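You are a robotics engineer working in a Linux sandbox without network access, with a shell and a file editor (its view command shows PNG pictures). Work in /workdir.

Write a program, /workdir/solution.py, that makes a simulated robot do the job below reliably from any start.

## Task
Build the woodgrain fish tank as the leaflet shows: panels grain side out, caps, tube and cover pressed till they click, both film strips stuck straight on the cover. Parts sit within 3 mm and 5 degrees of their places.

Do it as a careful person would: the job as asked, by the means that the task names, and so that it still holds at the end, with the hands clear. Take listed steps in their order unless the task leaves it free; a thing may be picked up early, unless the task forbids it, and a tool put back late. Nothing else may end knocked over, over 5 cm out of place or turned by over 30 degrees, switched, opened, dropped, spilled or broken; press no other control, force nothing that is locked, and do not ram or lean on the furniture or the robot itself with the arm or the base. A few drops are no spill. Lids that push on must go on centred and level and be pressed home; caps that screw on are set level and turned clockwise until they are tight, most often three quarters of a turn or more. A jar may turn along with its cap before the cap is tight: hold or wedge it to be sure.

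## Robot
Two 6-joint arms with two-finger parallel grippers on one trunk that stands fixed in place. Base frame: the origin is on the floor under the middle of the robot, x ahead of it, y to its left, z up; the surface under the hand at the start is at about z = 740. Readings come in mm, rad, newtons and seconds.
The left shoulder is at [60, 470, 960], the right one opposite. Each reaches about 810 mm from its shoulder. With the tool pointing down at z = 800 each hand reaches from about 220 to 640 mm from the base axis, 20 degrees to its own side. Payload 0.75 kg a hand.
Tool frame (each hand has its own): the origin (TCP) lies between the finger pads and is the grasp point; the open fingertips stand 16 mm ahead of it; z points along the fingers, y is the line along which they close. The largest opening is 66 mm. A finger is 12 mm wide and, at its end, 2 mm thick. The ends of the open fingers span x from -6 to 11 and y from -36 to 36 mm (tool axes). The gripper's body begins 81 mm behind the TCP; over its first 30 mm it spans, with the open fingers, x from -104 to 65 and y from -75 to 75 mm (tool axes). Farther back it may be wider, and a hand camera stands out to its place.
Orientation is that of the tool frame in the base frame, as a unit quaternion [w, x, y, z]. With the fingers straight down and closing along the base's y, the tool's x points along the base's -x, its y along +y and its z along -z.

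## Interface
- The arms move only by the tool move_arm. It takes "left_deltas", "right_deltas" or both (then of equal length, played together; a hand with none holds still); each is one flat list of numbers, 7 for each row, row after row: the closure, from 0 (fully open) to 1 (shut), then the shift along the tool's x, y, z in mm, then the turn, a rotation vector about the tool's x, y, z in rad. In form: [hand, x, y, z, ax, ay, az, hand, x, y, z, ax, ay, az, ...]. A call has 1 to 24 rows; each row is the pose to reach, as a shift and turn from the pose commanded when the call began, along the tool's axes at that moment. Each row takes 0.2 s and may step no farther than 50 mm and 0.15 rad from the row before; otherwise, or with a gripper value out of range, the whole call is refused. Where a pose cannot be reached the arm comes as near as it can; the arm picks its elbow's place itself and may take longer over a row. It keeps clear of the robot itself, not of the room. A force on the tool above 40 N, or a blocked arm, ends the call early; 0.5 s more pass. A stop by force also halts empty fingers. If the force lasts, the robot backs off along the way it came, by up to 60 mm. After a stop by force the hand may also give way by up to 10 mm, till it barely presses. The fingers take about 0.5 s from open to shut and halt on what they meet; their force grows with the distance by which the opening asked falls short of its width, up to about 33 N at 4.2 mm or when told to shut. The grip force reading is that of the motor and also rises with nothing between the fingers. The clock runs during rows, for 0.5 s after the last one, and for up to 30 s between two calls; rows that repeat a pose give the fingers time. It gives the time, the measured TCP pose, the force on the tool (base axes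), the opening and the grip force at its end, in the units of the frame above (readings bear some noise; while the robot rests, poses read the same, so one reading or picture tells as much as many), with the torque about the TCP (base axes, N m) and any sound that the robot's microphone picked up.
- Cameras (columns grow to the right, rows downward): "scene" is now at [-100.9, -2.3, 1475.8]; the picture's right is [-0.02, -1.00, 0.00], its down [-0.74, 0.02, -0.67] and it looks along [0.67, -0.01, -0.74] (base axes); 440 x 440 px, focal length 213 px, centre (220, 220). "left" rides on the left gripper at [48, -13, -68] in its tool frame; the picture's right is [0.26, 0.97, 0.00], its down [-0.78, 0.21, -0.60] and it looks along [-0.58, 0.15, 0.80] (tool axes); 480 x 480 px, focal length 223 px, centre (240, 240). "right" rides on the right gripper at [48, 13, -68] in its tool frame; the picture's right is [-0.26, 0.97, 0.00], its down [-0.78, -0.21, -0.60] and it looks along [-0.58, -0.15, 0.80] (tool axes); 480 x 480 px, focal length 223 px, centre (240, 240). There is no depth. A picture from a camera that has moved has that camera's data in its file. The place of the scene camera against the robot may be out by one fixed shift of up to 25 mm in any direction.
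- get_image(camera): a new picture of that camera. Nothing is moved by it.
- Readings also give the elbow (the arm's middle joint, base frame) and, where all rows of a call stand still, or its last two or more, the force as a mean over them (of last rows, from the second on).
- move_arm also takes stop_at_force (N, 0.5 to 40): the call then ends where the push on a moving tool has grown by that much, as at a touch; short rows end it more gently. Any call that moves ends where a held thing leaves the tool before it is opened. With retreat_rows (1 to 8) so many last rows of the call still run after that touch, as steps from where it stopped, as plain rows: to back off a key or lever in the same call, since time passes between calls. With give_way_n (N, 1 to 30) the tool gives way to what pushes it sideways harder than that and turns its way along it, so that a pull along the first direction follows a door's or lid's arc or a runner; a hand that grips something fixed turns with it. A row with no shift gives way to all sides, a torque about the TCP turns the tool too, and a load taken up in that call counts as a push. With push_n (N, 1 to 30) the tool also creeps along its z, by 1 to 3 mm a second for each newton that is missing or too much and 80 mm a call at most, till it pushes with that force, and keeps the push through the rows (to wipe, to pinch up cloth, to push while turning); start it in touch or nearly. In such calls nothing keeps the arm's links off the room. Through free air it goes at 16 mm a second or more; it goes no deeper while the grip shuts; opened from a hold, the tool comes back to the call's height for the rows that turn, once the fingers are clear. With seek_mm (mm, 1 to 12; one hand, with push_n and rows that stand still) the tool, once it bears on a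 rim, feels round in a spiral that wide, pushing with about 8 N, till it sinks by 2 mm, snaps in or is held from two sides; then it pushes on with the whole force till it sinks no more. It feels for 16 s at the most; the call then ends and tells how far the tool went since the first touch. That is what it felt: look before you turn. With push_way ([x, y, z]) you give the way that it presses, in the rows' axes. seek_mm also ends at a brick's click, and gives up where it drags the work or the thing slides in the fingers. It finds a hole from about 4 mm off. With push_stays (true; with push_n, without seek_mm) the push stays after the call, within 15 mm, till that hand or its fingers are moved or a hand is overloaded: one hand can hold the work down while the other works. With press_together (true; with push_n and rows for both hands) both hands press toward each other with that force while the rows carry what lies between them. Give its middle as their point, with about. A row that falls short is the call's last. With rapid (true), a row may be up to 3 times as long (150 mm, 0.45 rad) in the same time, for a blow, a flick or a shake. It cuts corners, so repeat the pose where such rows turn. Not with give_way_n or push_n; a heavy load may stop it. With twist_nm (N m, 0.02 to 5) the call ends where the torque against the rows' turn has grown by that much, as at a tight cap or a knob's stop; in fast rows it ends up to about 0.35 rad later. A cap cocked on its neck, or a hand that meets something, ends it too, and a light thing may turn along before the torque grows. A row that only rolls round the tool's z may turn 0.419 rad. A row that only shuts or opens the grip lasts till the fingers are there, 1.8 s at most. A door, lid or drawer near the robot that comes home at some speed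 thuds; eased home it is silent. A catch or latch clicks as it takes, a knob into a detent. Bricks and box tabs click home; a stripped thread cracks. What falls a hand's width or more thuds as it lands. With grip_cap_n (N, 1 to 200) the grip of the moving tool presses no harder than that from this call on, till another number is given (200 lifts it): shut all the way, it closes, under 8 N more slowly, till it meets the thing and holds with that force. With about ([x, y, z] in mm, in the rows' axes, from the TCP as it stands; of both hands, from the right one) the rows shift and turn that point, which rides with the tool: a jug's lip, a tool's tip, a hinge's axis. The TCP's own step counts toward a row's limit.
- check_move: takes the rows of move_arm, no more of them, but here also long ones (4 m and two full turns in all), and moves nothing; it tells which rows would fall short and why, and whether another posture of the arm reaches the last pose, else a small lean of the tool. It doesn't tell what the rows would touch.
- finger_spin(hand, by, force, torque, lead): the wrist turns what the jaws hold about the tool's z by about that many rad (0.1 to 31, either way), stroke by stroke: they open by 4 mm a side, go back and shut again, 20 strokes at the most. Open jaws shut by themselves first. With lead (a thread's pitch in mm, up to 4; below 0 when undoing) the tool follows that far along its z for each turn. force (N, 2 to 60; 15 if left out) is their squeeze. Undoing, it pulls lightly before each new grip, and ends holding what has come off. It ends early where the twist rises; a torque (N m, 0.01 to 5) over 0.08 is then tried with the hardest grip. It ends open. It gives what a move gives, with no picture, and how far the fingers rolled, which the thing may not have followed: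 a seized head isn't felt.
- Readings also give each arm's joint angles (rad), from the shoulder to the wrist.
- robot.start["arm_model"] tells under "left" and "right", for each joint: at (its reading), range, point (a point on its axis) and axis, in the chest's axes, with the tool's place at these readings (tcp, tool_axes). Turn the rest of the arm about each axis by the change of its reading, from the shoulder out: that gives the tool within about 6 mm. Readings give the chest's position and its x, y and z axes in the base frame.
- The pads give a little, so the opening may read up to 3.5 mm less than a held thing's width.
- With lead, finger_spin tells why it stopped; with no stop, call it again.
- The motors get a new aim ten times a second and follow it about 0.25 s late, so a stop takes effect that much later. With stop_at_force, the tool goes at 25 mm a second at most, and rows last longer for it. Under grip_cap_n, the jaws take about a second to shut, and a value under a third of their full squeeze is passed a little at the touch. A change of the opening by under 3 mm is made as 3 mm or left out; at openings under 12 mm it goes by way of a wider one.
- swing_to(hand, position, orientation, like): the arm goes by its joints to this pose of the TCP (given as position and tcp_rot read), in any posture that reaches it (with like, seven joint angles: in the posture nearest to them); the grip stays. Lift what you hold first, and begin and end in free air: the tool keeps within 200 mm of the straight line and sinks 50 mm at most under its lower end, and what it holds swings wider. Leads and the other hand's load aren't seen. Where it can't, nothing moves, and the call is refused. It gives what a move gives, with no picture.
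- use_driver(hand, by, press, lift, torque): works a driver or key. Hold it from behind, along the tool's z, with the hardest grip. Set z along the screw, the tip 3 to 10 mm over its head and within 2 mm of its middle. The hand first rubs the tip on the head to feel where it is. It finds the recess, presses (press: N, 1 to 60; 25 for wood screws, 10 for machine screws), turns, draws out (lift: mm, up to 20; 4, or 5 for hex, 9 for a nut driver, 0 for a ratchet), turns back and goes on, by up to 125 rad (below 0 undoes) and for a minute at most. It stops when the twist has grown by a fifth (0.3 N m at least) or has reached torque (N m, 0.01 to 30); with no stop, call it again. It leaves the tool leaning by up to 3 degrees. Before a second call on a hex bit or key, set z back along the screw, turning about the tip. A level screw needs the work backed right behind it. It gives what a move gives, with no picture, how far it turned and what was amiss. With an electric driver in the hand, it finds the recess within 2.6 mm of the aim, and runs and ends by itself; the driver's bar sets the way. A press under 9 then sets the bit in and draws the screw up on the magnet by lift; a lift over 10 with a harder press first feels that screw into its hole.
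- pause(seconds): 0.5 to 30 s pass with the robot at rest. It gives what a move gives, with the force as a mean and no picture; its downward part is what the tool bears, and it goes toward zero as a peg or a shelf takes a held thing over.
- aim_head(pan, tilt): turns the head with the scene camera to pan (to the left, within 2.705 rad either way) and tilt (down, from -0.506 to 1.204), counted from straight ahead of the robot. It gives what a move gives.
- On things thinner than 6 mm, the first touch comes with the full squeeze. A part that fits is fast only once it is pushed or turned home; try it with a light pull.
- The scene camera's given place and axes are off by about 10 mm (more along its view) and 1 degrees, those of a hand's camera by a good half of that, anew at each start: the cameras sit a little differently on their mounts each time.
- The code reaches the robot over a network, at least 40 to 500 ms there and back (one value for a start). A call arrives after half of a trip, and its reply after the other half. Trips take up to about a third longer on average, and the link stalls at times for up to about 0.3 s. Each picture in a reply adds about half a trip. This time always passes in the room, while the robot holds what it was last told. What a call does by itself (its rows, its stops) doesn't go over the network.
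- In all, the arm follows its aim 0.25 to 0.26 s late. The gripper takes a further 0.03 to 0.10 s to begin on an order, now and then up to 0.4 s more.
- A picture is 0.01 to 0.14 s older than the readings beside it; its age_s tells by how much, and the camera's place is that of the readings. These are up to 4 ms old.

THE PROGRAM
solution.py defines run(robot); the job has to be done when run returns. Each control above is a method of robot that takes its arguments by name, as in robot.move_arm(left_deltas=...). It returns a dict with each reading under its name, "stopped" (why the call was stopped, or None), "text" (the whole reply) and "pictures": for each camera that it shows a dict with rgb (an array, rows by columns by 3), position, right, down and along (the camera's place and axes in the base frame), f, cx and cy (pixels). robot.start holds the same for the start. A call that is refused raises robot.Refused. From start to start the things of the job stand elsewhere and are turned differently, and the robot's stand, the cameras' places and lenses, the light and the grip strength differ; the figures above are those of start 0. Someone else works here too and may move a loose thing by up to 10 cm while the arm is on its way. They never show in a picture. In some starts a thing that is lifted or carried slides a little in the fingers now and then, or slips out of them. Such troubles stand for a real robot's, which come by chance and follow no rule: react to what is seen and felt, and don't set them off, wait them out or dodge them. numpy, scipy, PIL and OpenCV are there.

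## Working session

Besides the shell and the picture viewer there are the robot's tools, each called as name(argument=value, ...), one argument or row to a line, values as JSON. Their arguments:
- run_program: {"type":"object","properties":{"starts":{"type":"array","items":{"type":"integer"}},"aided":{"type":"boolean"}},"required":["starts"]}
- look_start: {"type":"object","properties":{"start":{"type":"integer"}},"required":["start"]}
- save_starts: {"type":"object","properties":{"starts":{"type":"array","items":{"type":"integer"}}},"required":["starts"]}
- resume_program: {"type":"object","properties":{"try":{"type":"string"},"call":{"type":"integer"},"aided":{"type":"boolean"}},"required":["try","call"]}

Start 0 reads:
clock: 0.0
left_position: [332.0, 123.5, 1004.2]
left_tcp_rot: [-0.003, 0.0, 1.0, 0.005]
left_force: [-0.4, -0.7, -0.6]
left_ft_torque: [0.0, 0.01, 0.01]
left_width: 65.9
left_gripper_force: 0.1
left_joint angles: [0.906, 0.295, 0.0, 1.363, 0.0, 1.497, 0.904]
left_elbow: [149.0, 357.0, 1230.0]
right_position: [330.7, -126.4, 1023.7]
right_tcp_rot: [-0.003, -0.001, 1.0, -0.005]
right_force: [-0.5, 0.0, 0.4]
right_ft_torque: [0.0, -0.03, -0.01]
right_width: 65.9
right_gripper_force: 0.1
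right_joint angles: [0.904, 0.279, 0.0, 1.319, 0.0, 1.555, 0.902]
right_elbow: [147.0, -359.9, 1232.2]
chest position: [-0.2, -0.0, 960.0]
chest axes: [[1.0, 0.0, 0.0], [0.0, 1.0, 0.0], [0.0, 0.0, 1.0]]
head pan, tilt: [-0.021, 0.831]
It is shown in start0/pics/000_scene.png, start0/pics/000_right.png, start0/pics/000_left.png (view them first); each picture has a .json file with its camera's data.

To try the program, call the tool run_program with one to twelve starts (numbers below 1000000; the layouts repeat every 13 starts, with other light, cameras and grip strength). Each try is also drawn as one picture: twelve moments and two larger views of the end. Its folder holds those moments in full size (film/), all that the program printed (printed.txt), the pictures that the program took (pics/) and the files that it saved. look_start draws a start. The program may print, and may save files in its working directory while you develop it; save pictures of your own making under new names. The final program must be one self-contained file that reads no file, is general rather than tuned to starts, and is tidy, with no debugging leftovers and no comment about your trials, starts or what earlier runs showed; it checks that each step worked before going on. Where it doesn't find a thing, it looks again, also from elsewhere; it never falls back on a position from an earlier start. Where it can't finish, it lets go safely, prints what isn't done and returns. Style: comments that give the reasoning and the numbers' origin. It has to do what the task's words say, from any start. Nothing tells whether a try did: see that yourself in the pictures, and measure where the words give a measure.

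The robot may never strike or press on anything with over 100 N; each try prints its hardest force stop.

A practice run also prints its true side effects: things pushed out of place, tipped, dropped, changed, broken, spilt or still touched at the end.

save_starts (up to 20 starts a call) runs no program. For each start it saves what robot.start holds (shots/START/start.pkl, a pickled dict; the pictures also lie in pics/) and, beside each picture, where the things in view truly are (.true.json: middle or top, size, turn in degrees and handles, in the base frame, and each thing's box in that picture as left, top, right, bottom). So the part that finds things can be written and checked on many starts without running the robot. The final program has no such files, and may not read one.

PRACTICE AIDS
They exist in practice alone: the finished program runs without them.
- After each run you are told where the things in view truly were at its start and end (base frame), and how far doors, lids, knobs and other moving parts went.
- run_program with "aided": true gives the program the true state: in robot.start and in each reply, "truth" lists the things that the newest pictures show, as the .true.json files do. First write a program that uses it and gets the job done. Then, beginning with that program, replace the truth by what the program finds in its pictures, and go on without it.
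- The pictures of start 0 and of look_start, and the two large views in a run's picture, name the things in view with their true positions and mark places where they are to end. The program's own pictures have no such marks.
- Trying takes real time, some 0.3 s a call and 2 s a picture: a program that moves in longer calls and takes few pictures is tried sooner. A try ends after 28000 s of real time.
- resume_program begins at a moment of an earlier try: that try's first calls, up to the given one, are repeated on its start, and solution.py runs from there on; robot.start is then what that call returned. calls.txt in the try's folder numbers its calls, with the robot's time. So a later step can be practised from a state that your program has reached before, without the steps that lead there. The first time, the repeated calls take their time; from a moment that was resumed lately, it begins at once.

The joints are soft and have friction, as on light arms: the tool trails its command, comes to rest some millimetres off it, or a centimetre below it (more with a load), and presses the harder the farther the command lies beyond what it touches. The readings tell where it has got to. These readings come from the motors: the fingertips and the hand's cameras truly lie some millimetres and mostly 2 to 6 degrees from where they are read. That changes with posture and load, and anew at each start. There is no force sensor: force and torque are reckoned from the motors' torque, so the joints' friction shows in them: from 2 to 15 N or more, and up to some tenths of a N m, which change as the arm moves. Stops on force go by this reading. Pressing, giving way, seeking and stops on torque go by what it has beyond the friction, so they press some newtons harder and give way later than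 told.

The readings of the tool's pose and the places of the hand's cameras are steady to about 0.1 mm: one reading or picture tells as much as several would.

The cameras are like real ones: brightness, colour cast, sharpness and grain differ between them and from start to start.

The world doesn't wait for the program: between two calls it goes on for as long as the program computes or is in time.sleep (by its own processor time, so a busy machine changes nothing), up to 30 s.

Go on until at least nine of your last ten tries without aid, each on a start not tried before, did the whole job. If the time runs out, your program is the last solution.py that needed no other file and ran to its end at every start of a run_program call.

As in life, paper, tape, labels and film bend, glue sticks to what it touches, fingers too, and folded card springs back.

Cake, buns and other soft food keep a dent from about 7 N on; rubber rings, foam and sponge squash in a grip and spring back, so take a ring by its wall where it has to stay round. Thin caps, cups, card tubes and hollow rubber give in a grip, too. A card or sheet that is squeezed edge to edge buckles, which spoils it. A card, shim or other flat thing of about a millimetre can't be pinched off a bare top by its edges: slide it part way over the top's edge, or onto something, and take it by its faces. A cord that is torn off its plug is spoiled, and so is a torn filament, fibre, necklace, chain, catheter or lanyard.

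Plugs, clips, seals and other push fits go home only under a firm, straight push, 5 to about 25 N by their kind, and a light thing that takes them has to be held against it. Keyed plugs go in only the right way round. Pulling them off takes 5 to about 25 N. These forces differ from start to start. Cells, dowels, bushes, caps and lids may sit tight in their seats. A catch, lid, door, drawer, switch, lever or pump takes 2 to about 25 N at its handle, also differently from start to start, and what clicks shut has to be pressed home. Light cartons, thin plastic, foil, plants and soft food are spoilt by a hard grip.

```bash
cd /workdir; ls -laR . | head -50; cat start0/pics/*.json; nproc; free -g; python3 -V
```

```text
.:
total 16
drwxr-xr-x  4 agent agent 4096 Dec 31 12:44 .
drwxr-xr-x 22 root  root  4096 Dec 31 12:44 ..
drwxr-xr-x  2 agent agent 4096 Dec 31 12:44 pics
drwxr-xr-x  3 agent agent 4096 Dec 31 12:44 start0

./pics:
total 8
drwxr-xr-x 2 agent agent 4096 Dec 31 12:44 .
drwxr-xr-x 4 agent agent 4096 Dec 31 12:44 ..

./start0:
total 12
drwxr-xr-x 3 agent agent 4096 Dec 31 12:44 .
drwxr-xr-x 4 agent agent 4096 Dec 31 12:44 ..
drwxr-xr-x 2 agent agent 4096 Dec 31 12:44 pics

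./start0/pics:
total 1044
drwxr-xr-x 2 agent agent   4096 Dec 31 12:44 .
drwxr-xr-x 3 agent agent   4096 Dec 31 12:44 ..
-rw-r--r-- 1 agent agent    196 Jan  1  1970 000_left.json
-rw-r--r-- 1 agent agent 355259 Jan  1  1970 000_left.png
-rw-r--r-- 1 agent agent    197 Jan  1  1970 000_right.json
-rw-r--r-- 1 agent agent 376620 Jan  1  1970 000_right.png
-rw-r--r-- 1 agent agent    197 Jan  1  1970 000_scene.json
-rw-r--r-- 1 agent agent 313844 Jan  1  1970 000_scene.png
{"position": [285.1, 110.4, 1072.3], "right": [-0.2556, 0.9667, 0.0135], "down": [0.7795, 0.1977, 0.5944], "along": [0.5719, 0.1624, -0.8041], "f": 223.1, "cx": 240.0, "cy": 240.0, "age_s": 0.016}{"position": [283.0, -114.2, 1091.8], "right": [0.255, 0.9669, -0.0096], "down": [0.7796, -0.1997, 0.5937], "along": [0.572, -0.1589, -0.8047], "f": 223.1, "cx": 240.0, "cy": 240.0, "age_s": 0.036}{"position": [-100.9, -2.3, 1475.8], "right": [-0.0218, -0.9998, 0.0], "down": [-0.7382, 0.0161, -0.6744], "along": [0.6742, -0.0147, -0.7384], "f": 212.8, "cx": 220.0, "cy": 220.0, "age_s": 0.019}2
               total        used        free      shared  buff/cache   available
Mem:               3           0           3           0           0           3
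Swap:              0           0           0
Python 3.13.15
```

View /workdir/start0/pics/000_scene.png

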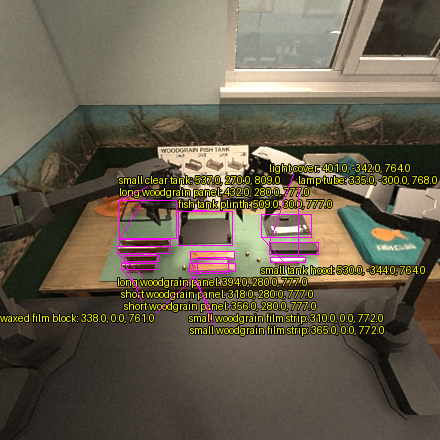

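View /workdir/start0/pics/000_left.png

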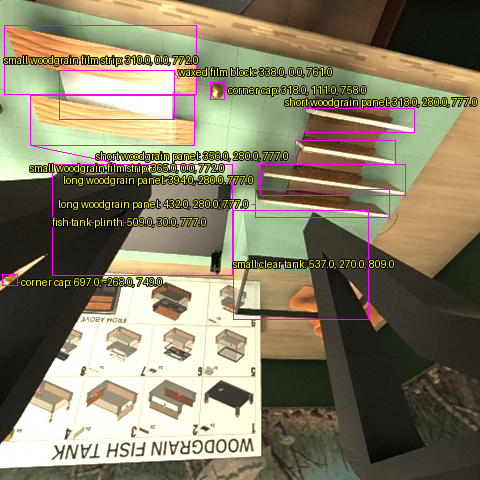

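View /workdir/start0/pics/000_right.png

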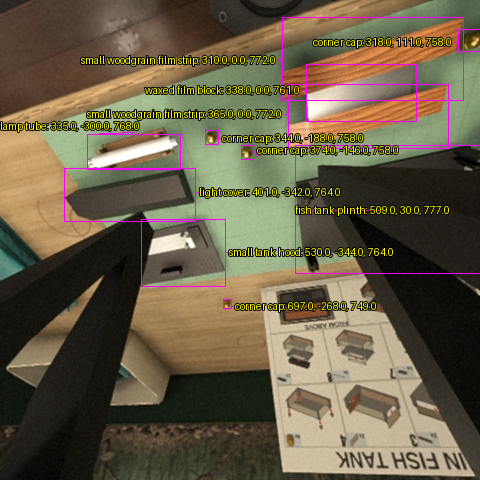

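save_starts(
  starts=[0,1,2,3,4,5,6,7,8,9,10,11,12],
)

```text
shots/0: start.pkl, pics/000_scene.true.json, pics/000_right.true.json, pics/000_left.true.json
shots/1: start.pkl, pics/000_scene.true.json, pics/000_right.true.json, pics/000_left.true.json
shots/2: start.pkl, pics/000_scene.true.json, pics/000_right.true.json, pics/000_left.true.json
shots/3: start.pkl, pics/000_scene.true.json, pics/000_right.true.json, pics/000_left.true.json
shots/4: start.pkl, pics/000_scene.true.json, pics/000_right.true.json, pics/000_left.true.json
shots/5: start.pkl, pics/000_scene.true.json, pics/000_right.true.json, pics/000_left.true.json
shots/6: start.pkl, pics/000_scene.true.json, pics/000_right.true.json, pics/000_left.true.json
shots/7: start.pkl, pics/000_scene.true.json, pics/000_right.true.json, pics/000_left.true.json
shots/8: start.pkl, pics/000_scene.true.json, pics/000_right.true.json, pics/000_left.true.json
shots/9: start.pkl, pics/000_scene.true.json, pics/000_right.true.json, pics/000_left.true.json
shots/10: start.pkl, pics/000_scene.true.json, pics/000_right.true.json, pics/000_left.true.json
shots/11: start.pkl, pics/000_scene.true.json, pics/000_right.true.json, pics/000_left.true.json
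shots/12: start.pkl, pics/000_scene.true.json, pics/000_right.true.json, pics/000_left.true.json
```

look_start(
  start=1,
)

```text
clock: 0.0
left_position: [392.6, 143.2, 961.3]
left_tcp_rot: [-0.004, 0.0, 1.0, 0.005]
left_force: [-0.1, 0.1, -0.4]
left_ft_torque: [-0.04, -0.03, 0.04]
left_width: 66.0
left_gripper_force: 0.1
left_joint angles: [0.777, 0.407, 0.0, 1.333, 0.0, 1.415, 0.775]
left_elbow: [184.0, 348.0, 1211.8]
right_position: [393.4, -139.0, 960.6]
right_tcp_rot: [-0.004, -0.001, 1.0, -0.005]
right_force: [0.0, 0.6, -0.1]
right_ft_torque: [0.03, -0.02, 0.03]
right_width: 66.0
right_gripper_force: 0.0
right_joint angles: [0.782, 0.419, 0.0, 1.318, 0.0, 1.419, 0.78]
right_elbow: [185.1, -346.0, 1210.0]
chest position: [0.0, 0.0, 959.9]
chest axes: [[1.0, 0.0004, 0.0], [-0.0004, 1.0, 0.0], [0.0, 0.0, 1.0]]
head pan, tilt: [0.049, 0.728]
pictures: runs/002_start1/pics/000_scene.png, runs/002_start1/pics/000_right.png, runs/002_start1/pics/000_left.png
```

```bash
cd /workdir; ls -R shots/0; python3 -c "
import json,pickle
for c in ['scene','left','right']:
    d=json.load(open(f'shots/0/pics/000_{c}.true.json'))
    print(c, type(d))
    if isinstance(d,list):
        for x in d: print('  ',x)
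    else: print(json.dumps(d,indent=0))
s=pickle.load(open('shots/0/start.pkl','rb'))
for k,v in s.items():
    if k!='pictures': print(k,v)
    else:
        for c,p in v.items(): print(c,{a:(b if a!='rgb' else b.shape) for a,b in p.items()})
"; pip list 2>/dev/null
```

```text
shots/0:
pics
start.pkl

shots/0/pics:
000_left.json
000_left.png
000_left.true.json
000_right.json
000_right.png
000_right.true.json
000_scene.json
000_scene.png
000_scene.true.json
scene <class 'dict'>
{
"time_s": 0.0,
"things": [
{
"name": "fish tank plinth",
"centre": [
509.0,
30.0,
777.0
],
"size": [
230.0,
150.0,
56.0
],
"yaw": -90.0,
"tilt": 0,
"foot_top_z": [
749.0,
805.0
],
"box": [
178,
211,
232,
245
]
},
{
"name": "long woodgrain panel",
"centre": [
394.0,
280.0,
777.0
],
"size": [
201.0,
4.0,
40.0
],
"yaw": -90.0,
"tilt": 5,
"foot_top_z": [
757.0,
797.0
],
"box": [
117,
246,
169,
253
]
},
{
"name": "long woodgrain panel",
"centre": [
432.0,
280.0,
777.0
],
"size": [
201.0,
4.0,
40.0
],
"yaw": -90.0,
"tilt": 5,
"foot_top_z": [
757.0,
797.0
],
"box": [
119,
239,
170,
246
]
},
{
"name": "short woodgrain panel",
"centre": [
318.0,
280.0,
777.0
],
"size": [
121.0,
4.0,
40.0
],
"yaw": -90.0,
"tilt": 5,
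"foot_top_z": [
757.0,
797.0
],
"box": [
121,
263,
156,
269
]
},
{
"name": "short woodgrain panel",
"centre": [
356.0,
280.0,
777.0
],
"size": [
121.0,
4.0,
40.0
],
"yaw": -90.0,
"tilt": 5,
"foot_top_z": [
757.0,
797.0
],
"box": [
124,
255,
158,
261
]
},
{
"name": "small clear tank",
"centre": [
537.0,
270.0,
809.0
],
"size": [
200.0,
120.0,
120.0
],
"yaw": -90.0,
"tilt": 0,
"foot_top_z": [
749.0,
869.0
],
"box": [
119,
200,
176,
238
]
},
{
"name": "small tank hood",
"centre": [
530.0,
-344.0,
764.0
],
"size": [
204.0,
124.0,
31.0
],
"yaw": 92.0,
"tilt": 0,
"foot_top_z": [
749.0,
780.0
],
"box": [
261,
214,
311,
237
]
},
{
"name": "small woodgrain film strip",
"centre": [
310.0,
0.0,
772.0
],
"size": [
176.0,
27.0,
1.0
],
"yaw": -90.0,
"tilt": 0,
"foot_top_z": [
770.0,
774.0
],
"box": [
189,
263,
235,
271
]
},
{
"name": "small woodgrain film strip",
"centre": [
365.0,
0.0,
772.0
],
"size": [
176.0,
27.0,
1.0
],
"yaw": -90.0,
"tilt": 0,
"foot_top_z": [
770.0,
774.0
],
"box": [
190,
251,
234,
259
]
},
{
"name": "corner cap",
"centre": [
318.0,
111.0,
758.0
],
"size": [
16.0,
16.0,
19.0
],
"yaw": -24.0,
"tilt": 0,
"foot_top_z": [
749.0,
768.0
]
},
{
"name": "corner cap",
"centre": [
344.0,
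-188.0,
758.0
],
"size": [
16.0,
16.0,
19.0
],
"yaw": -176.0,
"tilt": 0,
"foot_top_z": [
749.0,
768.0
]
},
{
"name": "corner cap",
"centre": [
697.0,
-268.0,
749.0
],
"size": [
16.0,
16.0,
19.0
],
"yaw": 96.0,
"tilt": 0,
"foot_top_z": [
740.0,
759.0
]
},
{
"name": "corner cap",
"centre": [
374.0,
-146.0,
758.0
],
"size": [
16.0,
16.0,
19.0
],
"yaw": 137.0,
"tilt": 0,
"foot_top_z": [
749.0,
768.0
]
},
{
"name": "lamp tube",
"centre": [
335.0,
-300.0,
768.0
],
"size": [
136.0,
16.0,
16.0
],
"yaw": -90.0,
"tilt": 0,
"foot_top_z": [
760.0,
776.0
],
"box": [
270,
257,
305,
262
]
},
{
"name": "light cover",
"centre": [
401.0,
-342.0,
764.0
],
"size": [
190.0,
56.0,
30.0
],
"yaw": 88.0,
"tilt": 0,
"foot_top_z": [
749.0,
779.0
],
"box": [
269,
242,
318,
254
]
},
{
"name": "waxed film block",
"centre": [
338.0,
0.0,
761.0
],
"size": [
120.0,
80.0,
24.0
],
"yaw": -90.0,
"tilt": 0,
"foot_top_z": [
749.0,
773.0
],
"box": [
197,
257,
228,
273
]
}
]
}
left <class 'dict'>
{
"time_s": 0.0,
"things": [
{
"name": "fish tank plinth",
"centre": [
509.0,
30.0,
777.0
],
"size": [
230.0,
150.0,
56.0
],
"yaw": -90.0,
"tilt": 0,
"foot_top_z": [
749.0,
805.0
],
"box": [
52,
164,
232,
275
]
},
{
"name": "long woodgrain panel",
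"centre": [
394.0,
280.0,
777.0
],
"size": [
201.0,
4.0,
40.0
],
"yaw": -90.0,
"tilt": 5,
"foot_top_z": [
757.0,
797.0
],
"box": [
260,
164,
405,
195
]
},
{
"name": "long woodgrain panel",
"centre": [
432.0,
280.0,
777.0
],
"size": [
201.0,
4.0,
40.0
],
"yaw": -90.0,
"tilt": 5,
"foot_top_z": [
757.0,
797.0
],
"box": [
255,
189,
389,
217
]
},
{
"name": "short woodgrain panel",
"centre": [
318.0,
280.0,
777.0
],
"size": [
121.0,
4.0,
40.0
],
"yaw": -90.0,
"tilt": 5,
"foot_top_z": [
757.0,
797.0
],
"box": [
305,
108,
414,
132
]
},
{
"name": "short woodgrain panel",
"centre": [
356.0,
280.0,
777.0
],
"size": [
121.0,
4.0,
40.0
],
"yaw": -90.0,
"tilt": 5,
"foot_top_z": [
757.0,
797.0
],
"box": [
295,
140,
395,
164
]
},
{
"name": "small clear tank",
"centre": [
537.0,
270.0,
809.0
],
"size": [
200.0,
120.0,
120.0
],
"yaw": -90.0,
"tilt": 0,
"foot_top_z": [
749.0,
869.0
],
"box": [
233,
210,
368,
319
]
},
{
"name": "small tank hood",
"centre": [
530.0,
-344.0,
764.0
],
"size": [
204.0,
124.0,
31.0
],
"yaw": 92.0,
"tilt": 0,
"foot_top_z": [
749.0,
780.0
]
},
{
"name": "small woodgrain film strip",
"centre": [
310.0,
0.0,
772.0
],
"size": [
176.0,
27.0,
1.0
],
"yaw": -90.0,
"tilt": 0,
"foot_top_z": [
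770.0,
774.0
],
"box": [
4,
25,
196,
94
]
},
{
"name": "small woodgrain film strip",
"centre": [
365.0,
0.0,
772.0
],
"size": [
176.0,
27.0,
1.0
],
"yaw": -90.0,
"tilt": 0,
"foot_top_z": [
770.0,
774.0
],
"box": [
30,
95,
194,
145
]
},
{
"name": "corner cap",
"centre": [
318.0,
111.0,
758.0
],
"size": [
16.0,
16.0,
19.0
],
"yaw": -24.0,
"tilt": 0,
"foot_top_z": [
749.0,
768.0
],
"box": [
210,
82,
224,
99
]
},
{
"name": "corner cap",
"centre": [
344.0,
-188.0,
758.0
],
"size": [
16.0,
16.0,
19.0
],
"yaw": -176.0,
"tilt": 0,
"foot_top_z": [
749.0,
768.0
]
},
{
"name": "corner cap",
"centre": [
697.0,
-268.0,
749.0
],
"size": [
16.0,
16.0,
19.0
],
"yaw": 96.0,
"tilt": 0,
"foot_top_z": [
740.0,
759.0
],
"box": [
2,
274,
17,
285
]
},
{
"name": "corner cap",
"centre": [
374.0,
-146.0,
758.0
],
"size": [
16.0,
16.0,
19.0
],
"yaw": 137.0,
"tilt": 0,
"foot_top_z": [
749.0,
768.0
]
},
{
"name": "lamp tube",
"centre": [
335.0,
-300.0,
768.0
],
"size": [
136.0,
16.0,
16.0
],
"yaw": -90.0,
"tilt": 0,
"foot_top_z": [
760.0,
776.0
]
},
{
"name": "light cover",
"centre": [
401.0,
-342.0,
764.0
],
"size": [
190.0,
56.0,
30.0
],
"yaw": 88.0,
"tilt": 0,
"foot_top_z": [
749.0,
779.0
]
},
{
"name": "waxed film block",
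"centre": [
338.0,
0.0,
761.0
],
"size": [
120.0,
80.0,
24.0
],
"yaw": -90.0,
"tilt": 0,
"foot_top_z": [
749.0,
773.0
],
"box": [
59,
70,
174,
119
]
}
]
}
right <class 'dict'>
{
"time_s": 0.0,
"things": [
{
"name": "fish tank plinth",
"centre": [
509.0,
30.0,
777.0
],
"size": [
230.0,
150.0,
56.0
],
"yaw": -90.0,
"tilt": 0,
"foot_top_z": [
749.0,
805.0
],
"box": [
295,
145,
480,
273
]
},
{
"name": "long woodgrain panel",
"centre": [
394.0,
280.0,
777.0
],
"size": [
201.0,
4.0,
40.0
],
"yaw": -90.0,
"tilt": 5,
"foot_top_z": [
757.0,
797.0
]
},
{
"name": "long woodgrain panel",
"centre": [
432.0,
280.0,
777.0
],
"size": [
201.0,
4.0,
40.0
],
"yaw": -90.0,
"tilt": 5,
"foot_top_z": [
757.0,
797.0
]
},
{
"name": "short woodgrain panel",
"centre": [
318.0,
280.0,
777.0
],
"size": [
121.0,
4.0,
40.0
],
"yaw": -90.0,
"tilt": 5,
"foot_top_z": [
757.0,
797.0
]
},
{
"name": "short woodgrain panel",
"centre": [
356.0,
280.0,
777.0
],
"size": [
121.0,
4.0,
40.0
],
"yaw": -90.0,
"tilt": 5,
"foot_top_z": [
757.0,
797.0
]
},
{
"name": "small clear tank",
"centre": [
537.0,
270.0,
809.0
],
"size": [
200.0,
120.0,
120.0
],
"yaw": -90.0,
"tilt": 0,
"foot_top_z": [
749.0,
869.0
]
},
{
"name": "small tank hood",
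"centre": [
530.0,
-344.0,
764.0
],
"size": [
204.0,
124.0,
31.0
],
"yaw": 92.0,
"tilt": 0,
"foot_top_z": [
749.0,
780.0
],
"box": [
141,
219,
225,
286
]
},
{
"name": "small woodgrain film strip",
"centre": [
310.0,
0.0,
772.0
],
"size": [
176.0,
27.0,
1.0
],
"yaw": -90.0,
"tilt": 0,
"foot_top_z": [
770.0,
774.0
],
"box": [
282,
17,
463,
100
]
},
{
"name": "small woodgrain film strip",
"centre": [
365.0,
0.0,
772.0
],
"size": [
176.0,
27.0,
1.0
],
"yaw": -90.0,
"tilt": 0,
"foot_top_z": [
770.0,
774.0
],
"box": [
288,
84,
448,
148
]
},
{
"name": "corner cap",
"centre": [
318.0,
111.0,
758.0
],
"size": [
16.0,
16.0,
19.0
],
"yaw": -24.0,
"tilt": 0,
"foot_top_z": [
749.0,
768.0
],
"box": [
458,
29,
480,
51
]
},
{
"name": "corner cap",
"centre": [
344.0,
-188.0,
758.0
],
"size": [
16.0,
16.0,
19.0
],
"yaw": -176.0,
"tilt": 0,
"foot_top_z": [
749.0,
768.0
],
"box": [
205,
130,
218,
144
]
},
{
"name": "corner cap",
"centre": [
697.0,
-268.0,
749.0
],
"size": [
16.0,
16.0,
19.0
],
"yaw": 96.0,
"tilt": 0,
"foot_top_z": [
740.0,
759.0
],
"box": [
223,
299,
231,
308
]
},
{
"name": "corner cap",
"centre": [
374.0,
-146.0,
758.0
],
"size": [
16.0,
16.0,
19.0
],
"yaw": 137.0,
"tilt": 0,
"foot_top_z": [
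749.0,
768.0
],
"box": [
241,
145,
253,
159
]
},
{
"name": "lamp tube",
"centre": [
335.0,
-300.0,
768.0
],
"size": [
136.0,
16.0,
16.0
],
"yaw": -90.0,
"tilt": 0,
"foot_top_z": [
760.0,
776.0
],
"box": [
87,
134,
180,
169
]
},
{
"name": "light cover",
"centre": [
401.0,
-342.0,
764.0
],
"size": [
190.0,
56.0,
30.0
],
"yaw": 88.0,
"tilt": 0,
"foot_top_z": [
749.0,
779.0
],
"box": [
64,
168,
195,
221
]
},
{
"name": "waxed film block",
"centre": [
338.0,
0.0,
761.0
],
"size": [
120.0,
80.0,
24.0
],
"yaw": -90.0,
"tilt": 0,
"foot_top_z": [
749.0,
773.0
],
"box": [
306,
64,
416,
121
]
}
]
}
stopped None
text clock: 0.0
left_position: [332.0, 123.5, 1004.2]
left_tcp_rot: [-0.003, 0.0, 1.0, 0.005]
left_force: [-0.4, -0.7, -0.6]
left_ft_torque: [0.0, 0.01, 0.01]
left_width: 65.9
left_gripper_force: 0.1
left_joint angles: [0.906, 0.295, 0.0, 1.363, 0.0, 1.497, 0.904]
left_elbow: [149.0, 357.0, 1230.0]
right_position: [330.7, -126.4, 1023.7]
right_tcp_rot: [-0.003, -0.001, 1.0, -0.005]
right_force: [-0.5, 0.0, 0.4]
right_ft_torque: [0.0, -0.03, -0.01]
right_width: 65.9
right_gripper_force: 0.1
right_joint angles: [0.904, 0.279, 0.0, 1.319, 0.0, 1.555, 0.902]
right_elbow: [147.0, -359.9, 1232.2]
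chest position: [-0.2, -0.0, 960.0]
chest axes: [[1.0, 0.0, 0.0], [0.0, 1.0, 0.0], [0.0, 0.0, 1.0]]
head pan, tilt: [-0.021, 0.831]
clock 0.0
left_position [332.0, 123.5, 1004.2]
left_tcp_rot [-0.003, 0.0, 1.0, 0.005]
left_force [-0.4, -0.7, -0.6]
left_ft_torque [0.0, 0.01, 0.01]
left_width 65.9
left_gripper_force 0.1
left_joint angles [0.906, 0.295, 0.0, 1.363, 0.0, 1.497, 0.904]
left_elbow [149.0, 357.0, 1230.0]
right_position [330.7, -126.4, 1023.7]
right_tcp_rot [-0.003, -0.001, 1.0, -0.005]
right_force [-0.5, 0.0, 0.4]
right_ft_torque [0.0, -0.03, -0.01]
right_width 65.9
right_gripper_force 0.1
right_joint angles [0.904, 0.279, 0.0, 1.319, 0.0, 1.555, 0.902]
right_elbow [147.0, -359.9, 1232.2]
chest position [-0.2, -0.0, 960.0]
chest axes [[1.0, 0.0, 0.0], [0.0, 1.0, 0.0], [0.0, 0.0, 1.0]]
head pan, tilt [-0.021, 0.831]
scene {'position': array([-100.9,   -2.3, 1475.8]), 'right': array([-0.0218, -0.9998,  0.    ]), 'down': array([-0.7382,  0.0161, -0.6744]), 'along': array([ 0.6742, -0.0147, -0.7384]), 'f': 212.8, 'cx': 220.0, 'cy': 220.0, 'age_s': 0.019, 'rgb': (440, 440, 3)}
right {'position': array([ 283. , -114.2, 1091.8]), 'right': array([ 0.255 ,  0.9669, -0.0096]), 'down': array([ 0.7796, -0.1997,  0.5937]), 'along': array([ 0.572 , -0.1589, -0.8047]), 'f': 223.1, 'cx': 240.0, 'cy': 240.0, 'age_s': 0.036, 'rgb': (480, 480, 3)}
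left {'position': array([ 285.1,  110.4, 1072.3]), 'right': array([-0.2556,  0.9667,  0.0135]), 'down': array([0.7795, 0.1977, 0.5944]), 'along': array([ 0.5719,  0.1624, -0.8041]), 'f': 223.1, 'cx': 240.0, 'cy': 240.0, 'age_s': 0.016, 'rgb': (480, 480, 3)}
arm_model {'left': {'at': [0.90548, 0.29461, 0.00017, 1.3631, -0.00052, 1.49714, 0.90443], 'range': [[-3.05433, 3.05433], [-1.81514, 1.22173], [0.0, 0.0], [0.03491, 3.10669], [-3.05433, 3.05433], [-1.8326, 2.19911], [-3.05433, 3.05433]], 'point': [[60.0, 470.0, -48.0], [60.0, 470.0, 0.0], [60.0, 470.0, 0.0], [148.9, 356.7, 269.8], [271.9, 199.9, 252.4], [333.4, 121.5, 243.7], [332.6, 122.7, 139.0]], 'axis': [[0.0, 0.0, -1.0], [0.7867, 0.6173, 0.0], [0.0, 0.0, 0.0], [0.7867, 0.6173, 0.0], [-0.615, 0.7837, 0.0868], [0.7867, 0.6173, 0.0006], [0.0077, -0.0108, 0.9999]], 'slides': [False, False, False, False, False, False, False], 'tcp': [332.0, 123.7, 44.0], 'tool_axes': [[-1.0, 0.0002, 0.0069], [0.0002, 0.9999, 0.0108], [-0.0069, 0.0108, -0.9999]]}, 'right': {'at': [0.90338, 0.27943, 0.0, 1.31999, -0.00017, 1.55474, 0.90164], 'range': [[-3.05433, 3.05433], [-1.81514, 1.22173], [0.0, 0.0], [0.03491, 3.10669], [-3.05433, 3.05433], [-1.8326, 2.19911], [-3.05433, 3.05433]], 'point': [[60.0, -470.0, -48.1], [60.0, -470.0, 0.0], [60.0, -470.0, 0.0], [146.6, -360.1, 271.9], [270.4, -203.0, 266.2], [332.3, -124.5, 263.4], [331.5, -125.6, 158.6]], 'axis': [[0.0, 0.0, 1.0], [-0.7854, 0.619, 0.0], [0.0, 0.0, 0.0], [-0.7854, 0.619, 0.0], [0.6187, 0.7851, -0.0286], [-0.7854, 0.619, -0.0001], [-0.0077, -0.0099, -0.9999]], 'slides': [False, False, False, False, False, False, False], 'tcp': [330.8, -126.5, 63.6], 'tool_axes': [[-1.0, -0.0009, 0.0069], [-0.0009, 1.0, -0.0099], [-0.0069, -0.0099, -0.9999]]}}
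```

View /workdir/runs/002_start1/pics/000_scene.png

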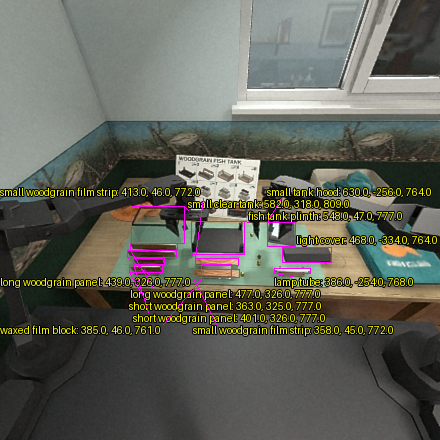

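```bash
cd /workdir; cat > tr.py <<'E'
import json,pickle,sys
for s in map(int,sys.argv[1:]):
    d=json.load(open(f'shots/{s}/pics/000_scene.true.json'))
    st=pickle.load(open(f'shots/{s}/start.pkl','rb'))
    print('---',s,st['left_position'],st['right_position'],st['head pan, tilt'],st['pictures']['scene']['position'],st['pictures']['scene']['f'],st['pictures']['left']['f'],st['pictures']['right']['f'])
    print('; '.join(f"{t['name'].split()[0][:2]}.{t['name'].split()[-1]} {t['centre'][0]:.0f},{t['centre'][1]:.0f},{t['centre'][2]:.0f} y{t['yaw']:.0f}" for t in d['things']))
    print(set((t['name'],tuple(t['size']),t['tilt']) for t in d['things'])-set((t['name'],tuple(t['size']),t['tilt']) for t in json.load(open(f'shots/0/pics/000_scene.true.json'))['things']))
E
python3 tr.py 0 1 2 3 4 5 6 7 8 9 10 11 12; python3 -c "
import numpy,scipy,cv2,PIL;print(numpy.__version__,scipy.__version__,cv2.__version__,PIL.__version__)"; python3 -c "import matplotlib"; python3 -c "import torch"; python3 -c "import mujoco"; which gcc
```

```text
--- 0 [332.0, 123.5, 1004.2] [330.7, -126.4, 1023.7] [-0.021, 0.831] [-100.9   -2.3 1475.8] 212.8 223.1 223.1
fi.plinth 509,30,777 y-90; lo.panel 394,280,777 y-90; lo.panel 432,280,777 y-90; sh.panel 318,280,777 y-90; sh.panel 356,280,777 y-90; sm.tank 537,270,809 y-90; sm.hood 530,-344,764 y92; sm.strip 310,0,772 y-90; sm.strip 365,0,772 y-90; co.cap 318,111,758 y-24; co.cap 344,-188,758 y-176; co.cap 697,-268,749 y96; co.cap 374,-146,758 y137; la.tube 335,-300,768 y-90; li.cover 401,-342,764 y88; wa.block 338,0,761 y-90
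set()
--- 1 [392.6, 143.2, 961.3] [393.4, -139.0, 960.6] [0.049, 0.728] [ -93.3    5.6 1487.2] 205.3 223.1 223.1
fi.plinth 548,47,777 y-89; lo.panel 439,326,777 y-89; lo.panel 477,326,777 y-89; sh.panel 363,325,777 y-89; sh.panel 401,326,777 y-89; sm.tank 582,318,809 y-89; sm.hood 630,-256,764 y-10; sm.strip 358,45,772 y-89; sm.strip 413,46,772 y-89; co.cap 366,-59,758 y-95; co.cap 420,-128,758 y9; co.cap 455,-133,758 y-104; co.cap 580,-110,758 y71; la.tube 386,-254,768 y-89; li.cover 468,-334,764 y-88; wa.block 385,46,761 y-89
set()
--- 2 [383.5, 166.5, 989.0] [345.7, -74.7, 1011.7] [0.051, 0.791] [ -97.8    5.5 1480.2] 225.4 223.1 223.1
fi.plinth 500,50,777 y-90; lo.panel 394,330,777 y-90; lo.panel 432,330,777 y-90; sh.panel 318,330,777 y-90; sh.panel 356,330,777 y-90; sm.tank 537,320,809 y-90; sm.hood 540,-250,764 y-90; sm.strip 310,50,772 y-90; sm.strip 365,50,772 y-90; co.cap 366,191,758 y52; co.cap 359,-83,758 y98; co.cap 415,-102,758 y-90; co.cap 364,-127,758 y159; la.tube 335,-250,768 y-90; li.cover 417,-250,764 y-90; wa.block 338,50,761 y-90
set()
--- 3 [338.5, 104.2, 997.4] [371.0, -192.8, 1017.1] [-0.054, 1.009] [-116.7   -4.9 1458.1] 183.8 223.1 223.1
fi.plinth 546,25,777 y-81; lo.panel 444,280,777 y-90; lo.panel 482,280,777 y-90; sh.panel 368,280,777 y-90; sh.panel 406,280,777 y-90; sm.tank 587,270,809 y-90; sm.hood 676,-338,763 y-94; sm.strip 360,0,772 y-90; sm.strip 415,0,772 y-90; co.cap 384,86,758 y-150; co.cap 561,-138,758 y163; co.cap 519,-217,758 y96; co.cap 592,-173,758 y12; la.tube 385,-300,768 y-90; li.cover 467,-300,764 y-90; wa.block 388,0,761 y-90
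{('small tank hood', (204.0, 124.0, 31.0), 7)}
--- 4 [359.3, 213.4, 1012.3] [385.4, -161.9, 984.8] [0.136, 0.808] [-100.1   14.7 1478.1] 170.2 223.1 223.1
fi.plinth 534,95,777 y-90; lo.panel 394,380,777 y-90; lo.panel 432,380,777 y-90; sh.panel 318,380,777 y-90; sh.panel 356,380,777 y-90; sm.tank 537,370,809 y-90; sm.hood 589,-282,764 y-117; sm.strip 310,100,772 y-90; sm.strip 365,100,772 y-90; co.cap 336,9,758 y-164; co.cap 433,-65,758 y-135; la.tube 335,-200,768 y-90; li.cover 417,-200,764 y-90; wo.rest 335,-200,761 y-90; wa.block 337,100,761 y-90; gr.board 445,100,744 y-90
{('green project board', (860.0, 340.0, 9.0), 0), ('wooden tube rest', (100.0, 36.0, 25.0), 0)}
--- 5 [325.9, 137.9, 1015.6] [378.7, -177.7, 1007.1] [0.096, 0.949] [-111.4    9.2 1463.8] 208.6 223.1 223.1
fi.plinth 483,122,777 y-84; lo.panel 394,380,777 y-90; lo.panel 432,380,777 y-90; sh.panel 318,380,777 y-90; sh.panel 356,380,777 y-90; sm.tank 537,370,809 y-90; sm.hood 599,-252,764 y179; sm.strip 310,100,772 y-90; sm.strip 365,100,772 y-90; co.cap 323,-89,758 y101; co.cap 588,-48,758 y33; co.cap 605,-101,758 y-17; co.cap 633,-131,748 y-104; la.tube 335,-200,768 y-90; li.cover 417,-200,764 y-90; wo.rest 335,-200,761 y-90
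{('wooden tube rest', (100.0, 36.0, 25.0), 0), ('corner cap', (16.0, 16.0, 19.0), 90)}
--- 6 [329.5, 129.4, 985.4] [316.5, -158.8, 1070.0] [0.017, 0.853] [-102.7    1.8 1473.3] 212.2 223.1 223.1
fi.plinth 545,19,777 y-85; lo.panel 444,280,777 y-90; lo.panel 482,280,777 y-90; sh.panel 368,280,777 y-90; sh.panel 406,280,777 y-90; sm.tank 587,270,809 y-90; sm.hood 627,-358,764 y102; sm.strip 360,0,772 y-90; sm.strip 415,0,772 y-90; co.cap 327,-169,758 y-146; co.cap 559,-188,758 y-172; co.cap 492,-154,758 y127; co.cap 618,-175,758 y-91; la.tube 385,-300,768 y-90; li.cover 467,-300,764 y-90; wa.block 388,0,761 y-90
set()
--- 7 [341.0, 95.1, 1021.2] [326.6, -136.5, 1015.6] [-0.065, 1.072] [-123.    -5.5 1452.7] 175.1 223.1 223.1
fi.plinth 531,50,777 y-94; lo.panel 394,330,777 y-90; lo.panel 432,330,777 y-90; sh.panel 318,330,777 y-90; sh.panel 356,330,777 y-90; sm.tank 537,320,809 y-90; sm.hood 572,-307,764 y-83; sm.strip 310,50,772 y-90; sm.strip 365,50,772 y-90; co.cap 276,-162,758 y-51; co.cap 478,-156,758 y42; co.cap 544,-163,758 y115; co.cap 501,-98,758 y-176; la.tube 335,-250,768 y-90; li.cover 417,-250,764 y-90; wa.block 338,50,761 y-90
set()
--- 8 [324.4, 141.4, 1049.9] [325.8, -138.1, 1011.1] [0.003, 0.972] [-1.1300e+02  3.0000e-01  1.4617e+03] 210.0 223.1 223.1
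fi.plinth 565,31,777 y88; lo.panel 444,330,777 y-90; lo.panel 482,330,777 y-90; sh.panel 368,330,777 y-90; sh.panel 406,330,777 y-90; sm.tank 587,320,809 y-90; sm.hood 612,-297,764 y-96; sm.strip 360,50,772 y-90; sm.strip 415,50,772 y-90; co.cap 373,-40,758 y-10; co.cap 415,-102,758 y-90; co.cap 615,-139,758 y172; co.cap 576,-116,758 y153; la.tube 385,-250,768 y-90; li.cover 467,-250,764 y-90; wo.rest 385,-250,761 y-90
{('wooden tube rest', (100.0, 36.0, 25.0), 0)}
--- 9 [278.4, 81.0, 1084.4] [312.8, -166.1, 1078.9] [0.082, 0.955] [-111.7    7.7 1463.3] 213.1 223.1 223.1
fi.plinth 483,58,777 y87; lo.panel 395,324,777 y-90; lo.panel 433,324,777 y-90; sh.panel 319,324,777 y-90; sh.panel 357,324,777 y-90; sm.tank 538,313,809 y-90; sm.hood 538,-257,764 y-90; sm.strip 309,44,772 y-90; sm.strip 364,44,772 y-90; co.cap 287,-153,758 y79; co.cap 385,-129,758 y89; co.cap 566,-88,758 y179; co.cap 439,-131,758 y167; la.tube 333,-256,768 y-90; li.cover 415,-256,764 y-90; wa.block 337,44,761 y-90
set()
--- 10 [323.8, 143.7, 1001.9] [328.4, -133.3, 999.8] [0.194, 1.025] [-119.6   17.1 1456.8] 169.0 223.1 223.1
fi.plinth 500,50,777 y-90; lo.panel 394,330,777 y-90; lo.panel 432,330,777 y-90; sh.panel 318,330,777 y-90; sh.panel 356,330,777 y-90; sm.tank 537,320,809 y-90; sm.hood 590,-252,764 y-5; sm.strip 310,50,772 y-90; sm.strip 365,50,772 y-90; co.cap 286,-157,758 y114; co.cap 426,-113,758 y-43; co.cap 525,-123,758 y102; co.cap 471,-126,758 y11; la.tube 335,-250,768 y-90; li.cover 417,-250,764 y-90; wa.block 338,50,761 y-90
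set()
--- 11 [336.7, 109.2, 1002.0] [375.0, -184.0, 1004.3] [0.026, 0.792] [ -97.9    2.8 1480. ] 202.5 223.1 223.1
fi.plinth 500,50,777 y-90; lo.panel 394,330,777 y-90; lo.panel 432,330,777 y-90; sh.panel 318,330,777 y-90; sh.panel 356,330,777 y-90; sm.tank 537,320,809 y-90; sm.hood 641,-266,763 y5; sm.strip 310,50,772 y-90; sm.strip 365,50,772 y-90; co.cap 356,-74,758 y-114; co.cap 422,-114,758 y-76; co.cap 596,-125,758 y163; la.tube 335,-250,768 y-90; li.cover 451,-264,764 y101; wa.block 337,50,761 y-90; wo.rest 335,-250,761 y-90
{('small tank hood', (204.0, 124.0, 31.0), 4), ('wooden tube rest', (100.0, 36.0, 25.0), 0)}
--- 12 [345.9, 76.1, 1024.1] [339.2, -245.1, 1054.3] [0.112, 0.688] [ -91.3   12.9 1491.7] 165.0 223.1 223.1
fi.plinth 550,0,777 y-90; lo.panel 444,280,777 y-90; lo.panel 482,280,777 y-90; sh.panel 368,280,777 y-90; sh.panel 406,280,777 y-90; sm.tank 587,270,809 y-90; sm.hood 670,-363,764 y-58; sm.strip 360,0,772 y-90; sm.strip 415,0,772 y-90; co.cap 329,-261,758 y141; co.cap 397,-194,758 y-180; co.cap 393,-143,758 y-158; co.cap 631,-152,758 y-153; la.tube 385,-300,768 y-90; li.cover 467,-300,764 y-90; wa.block 388,0,761 y-90
{('small tank hood', (204.0, 124.0, 31.0), 5)}
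2.3.5 1.16.1 4.12.0 12.3.0Traceback (most recent call last):
  File "<string>", line 1, in <module>
    import matplotlib
ModuleNotFoundError: No module named 'matplotlib'
Traceback (most recent call last):
  File "<string>", line 1, in <module>
    import torch
ModuleNotFoundError: No module named 'torch'
which: no gcc in (/usr/local/sbin:/usr/local/bin:/usr/sbin:/usr/bin:/sbin:/bin)
```

```bash
cd /workdir; mkdir -p v; python3 -c "
import pickle,cv2,numpy as np
ims=[]
for s in range(12):
    st=pickle.load(open(f'shots/{s}/start.pkl','rb'))
    im=st['pictures']['scene']['rgb'][130:320,70:370]
    ims.append(cv2.resize(im,None,fx=2,fy=2,interpolation=cv2.INTER_CUBIC))
M=np.vstack([np.hstack(ims[i*3:i*3+3]) for i in range(4)])
cv2.imwrite('v/a.png',M[:,:,::-1])
"
```

```text
(no output)
```

View /workdir/v/a.png

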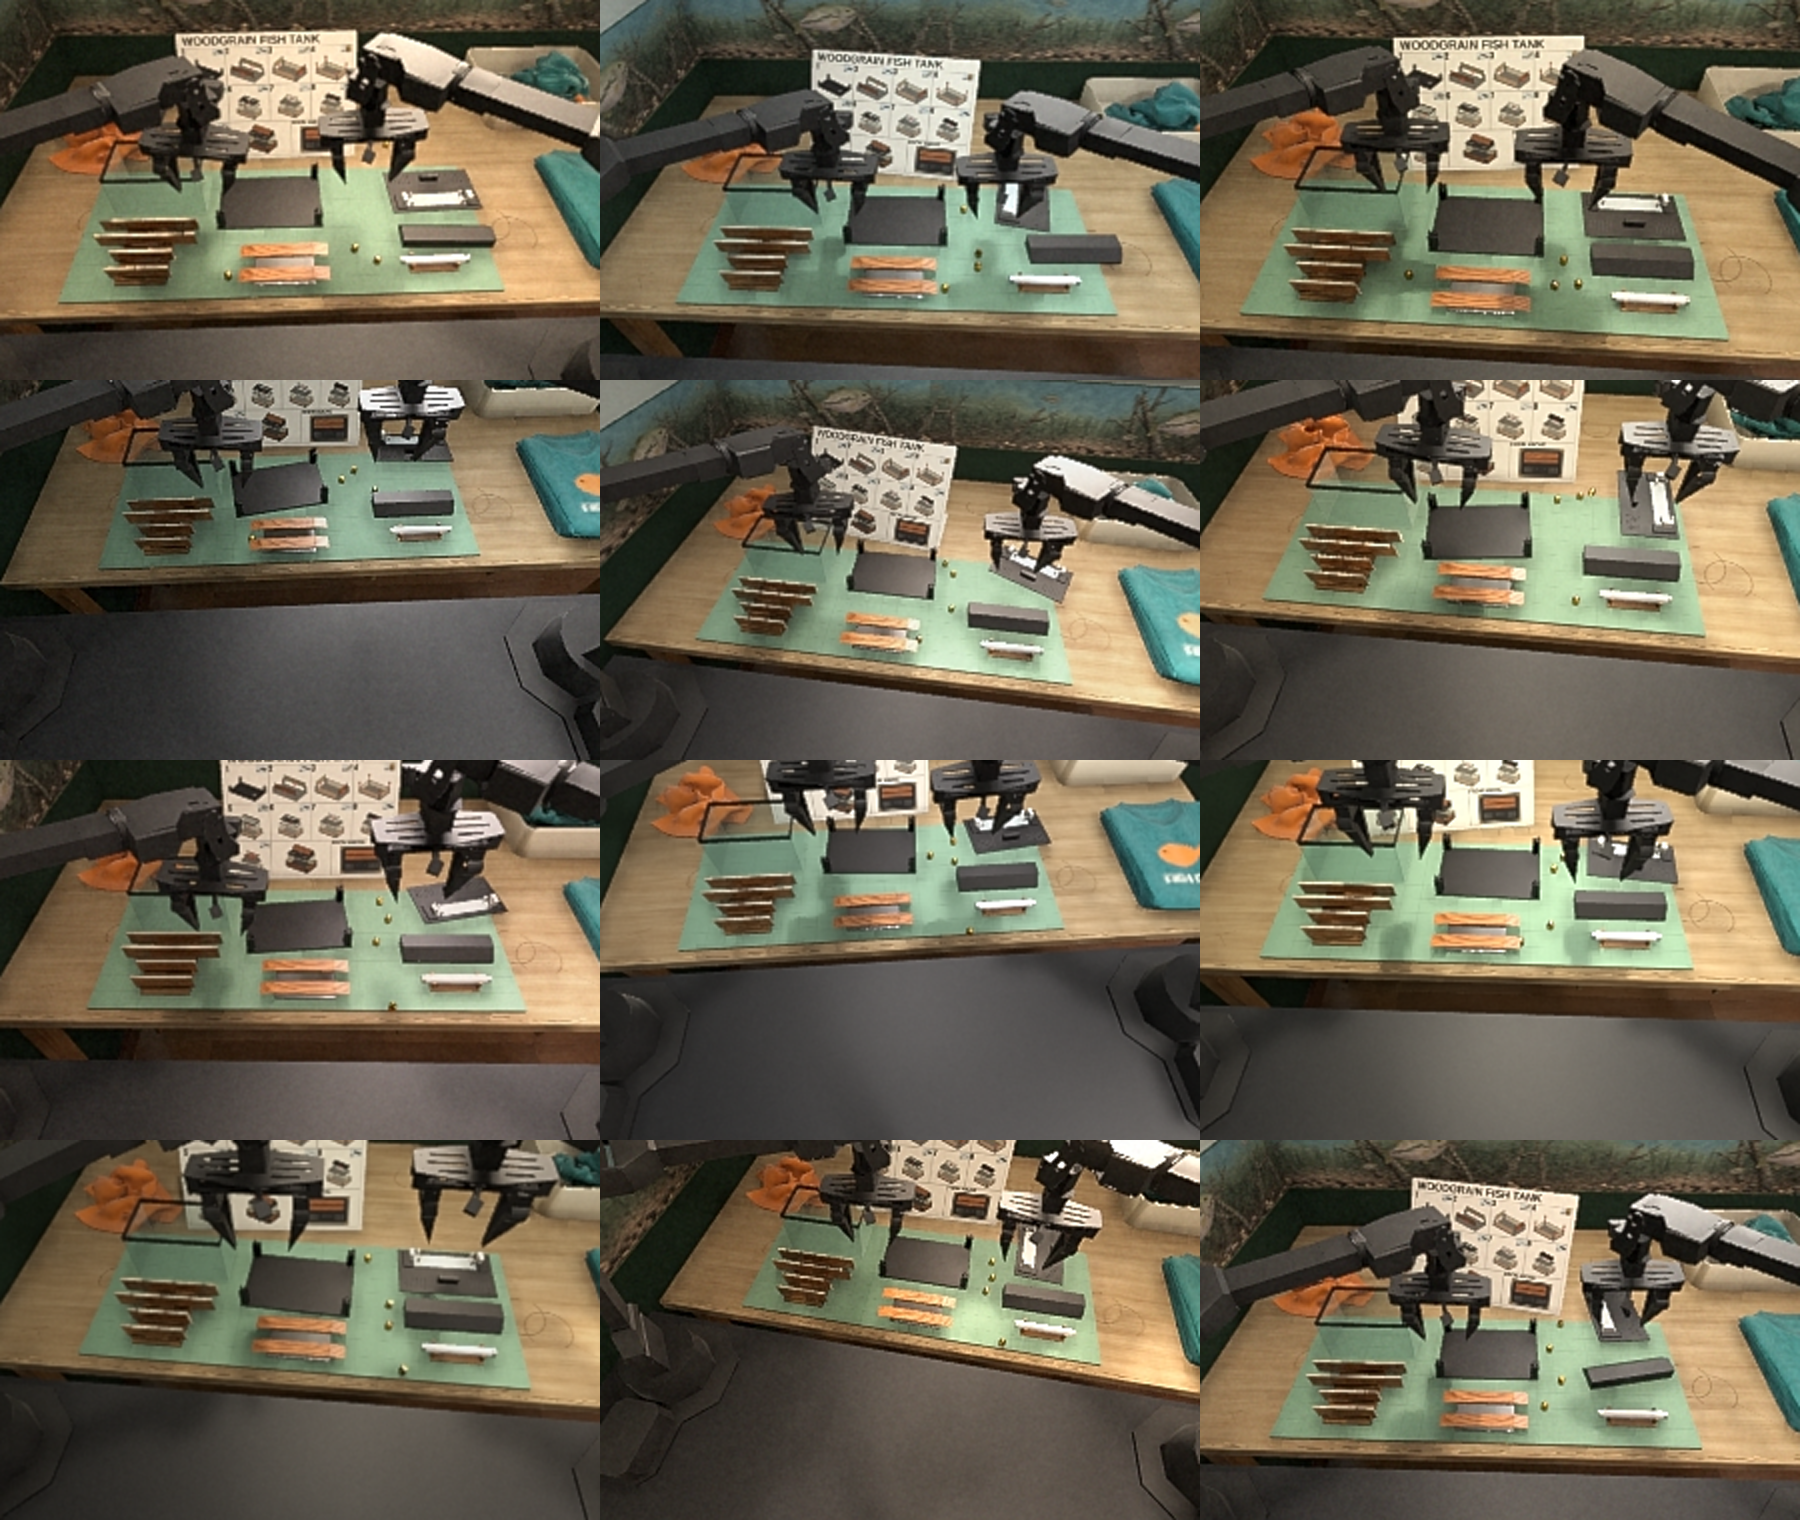

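```bash
cd /workdir; mkdir -p dev; cat > dev/base0.py <<'E'
import numpy as np, cv2, pickle, time, os
from scipy.spatial.transform import Rotation as Rot
np.set_printoptions(precision=2, suppress=True, linewidth=170)
def unit(v):
    v=np.asarray(v,float); return v/np.linalg.norm(v)
def q2R(q): return Rot.from_quat([q[1],q[2],q[3],q[0]]).as_matrix()
def R2q(R):
    q=Rot.from_matrix(R).as_quat(); return [q[3],q[0],q[1],q[2]]
def rv(R): return Rot.from_matrix(R).as_rotvec()
def ex(v): return Rot.from_rotvec(v).as_matrix()
CAM={'left':(np.array([48,-13,-68.]),np.array([[.26,.97,0],[-.78,.21,-.6],[-.58,.15,.8]]).T),
     'right':(np.array([48,13,-68.]),np.array([[-.26,.97,0],[-.78,-.21,-.6],[-.58,-.15,.8]]).T)}
CAM={k:(p,Rot.from_matrix(R).as_matrix()) for k,(p,R) in CAM.items()}
DOWN=np.diag([-1.,1,-1])
class Arm:
    def __init__(s,robot,side):
        s.r=robot; s.side=side; s.last=robot.start
        s.p,s.R=s.meas(); s.g=0.
    def meas(s):
        return np.array(s.last[s.side+'_position'],float),q2R(s.last[s.side+'_tcp_rot'])
    def go(s,p,R=None,g=None,step=40,**kw):
        R=s.R if R is None else R
        if g is not None: s.g=g
        p=np.array(p,float)
        while True:
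            d=s.R.T@(p-s.p); w=rv(s.R.T@R)
            n=int(max(np.linalg.norm(d)/step,np.linalg.norm(w)/.14))+1
            m=min(n,24)
            rows=[]
            for i in range(1,m+1): rows+=[s.g,*(d*i/n),*(w*i/n)]
            s.last=s.r.move_arm(**{s.side+'_deltas':[float(x) for x in rows]},**kw)
            s.p=s.p+s.R@d*m/n; s.R=s.R@ex(w*m/n)
            if m==n or s.last['stopped']: break
        mp,mR=s.meas()
        print(s.side,'go',p,'err',mp-s.p,np.degrees(rv(mR@s.R.T)),s.last['stopped'],s.last[s.side+'_force'],s.last[s.side+'_joint angles'],list(s.last['pictures']))
        return s.last
    def view(s,target,dirn,dist,up):
        z=unit(dirn); x=unit(np.cross(up,z)); y=np.cross(z,x)
        Rc=np.array([x,y,z]).T
        cp,cR=CAM[s.side]
        R=Rc@cR.T; p=np.array(target)-z*dist-R@cp
        s.go(p,R)
        return s.r.get_image(camera=s.side)
E
cat dev/base0.py > solution.py; cat >> solution.py <<'E'
def run(robot):
    print(os.getcwd())
    L=Arm(robot,'left'); R=Arm(robot,'right')
    t=time.time()
    R.go([300,-300,1020])
    print(R.last['text'],time.time()-t)
    r=L.view([760,100,880],[1,-.2,-.25],230,[0,0,1])
    print(r['text'],r.keys(),time.time()-t)
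    for y in (170,100,30):
        for z in (950,880,820):
            L.view([760,y,z],[1,-.2,-.3],150,[0,0,1])
    print(time.time()-t)
E
```

```text
(no output)
```

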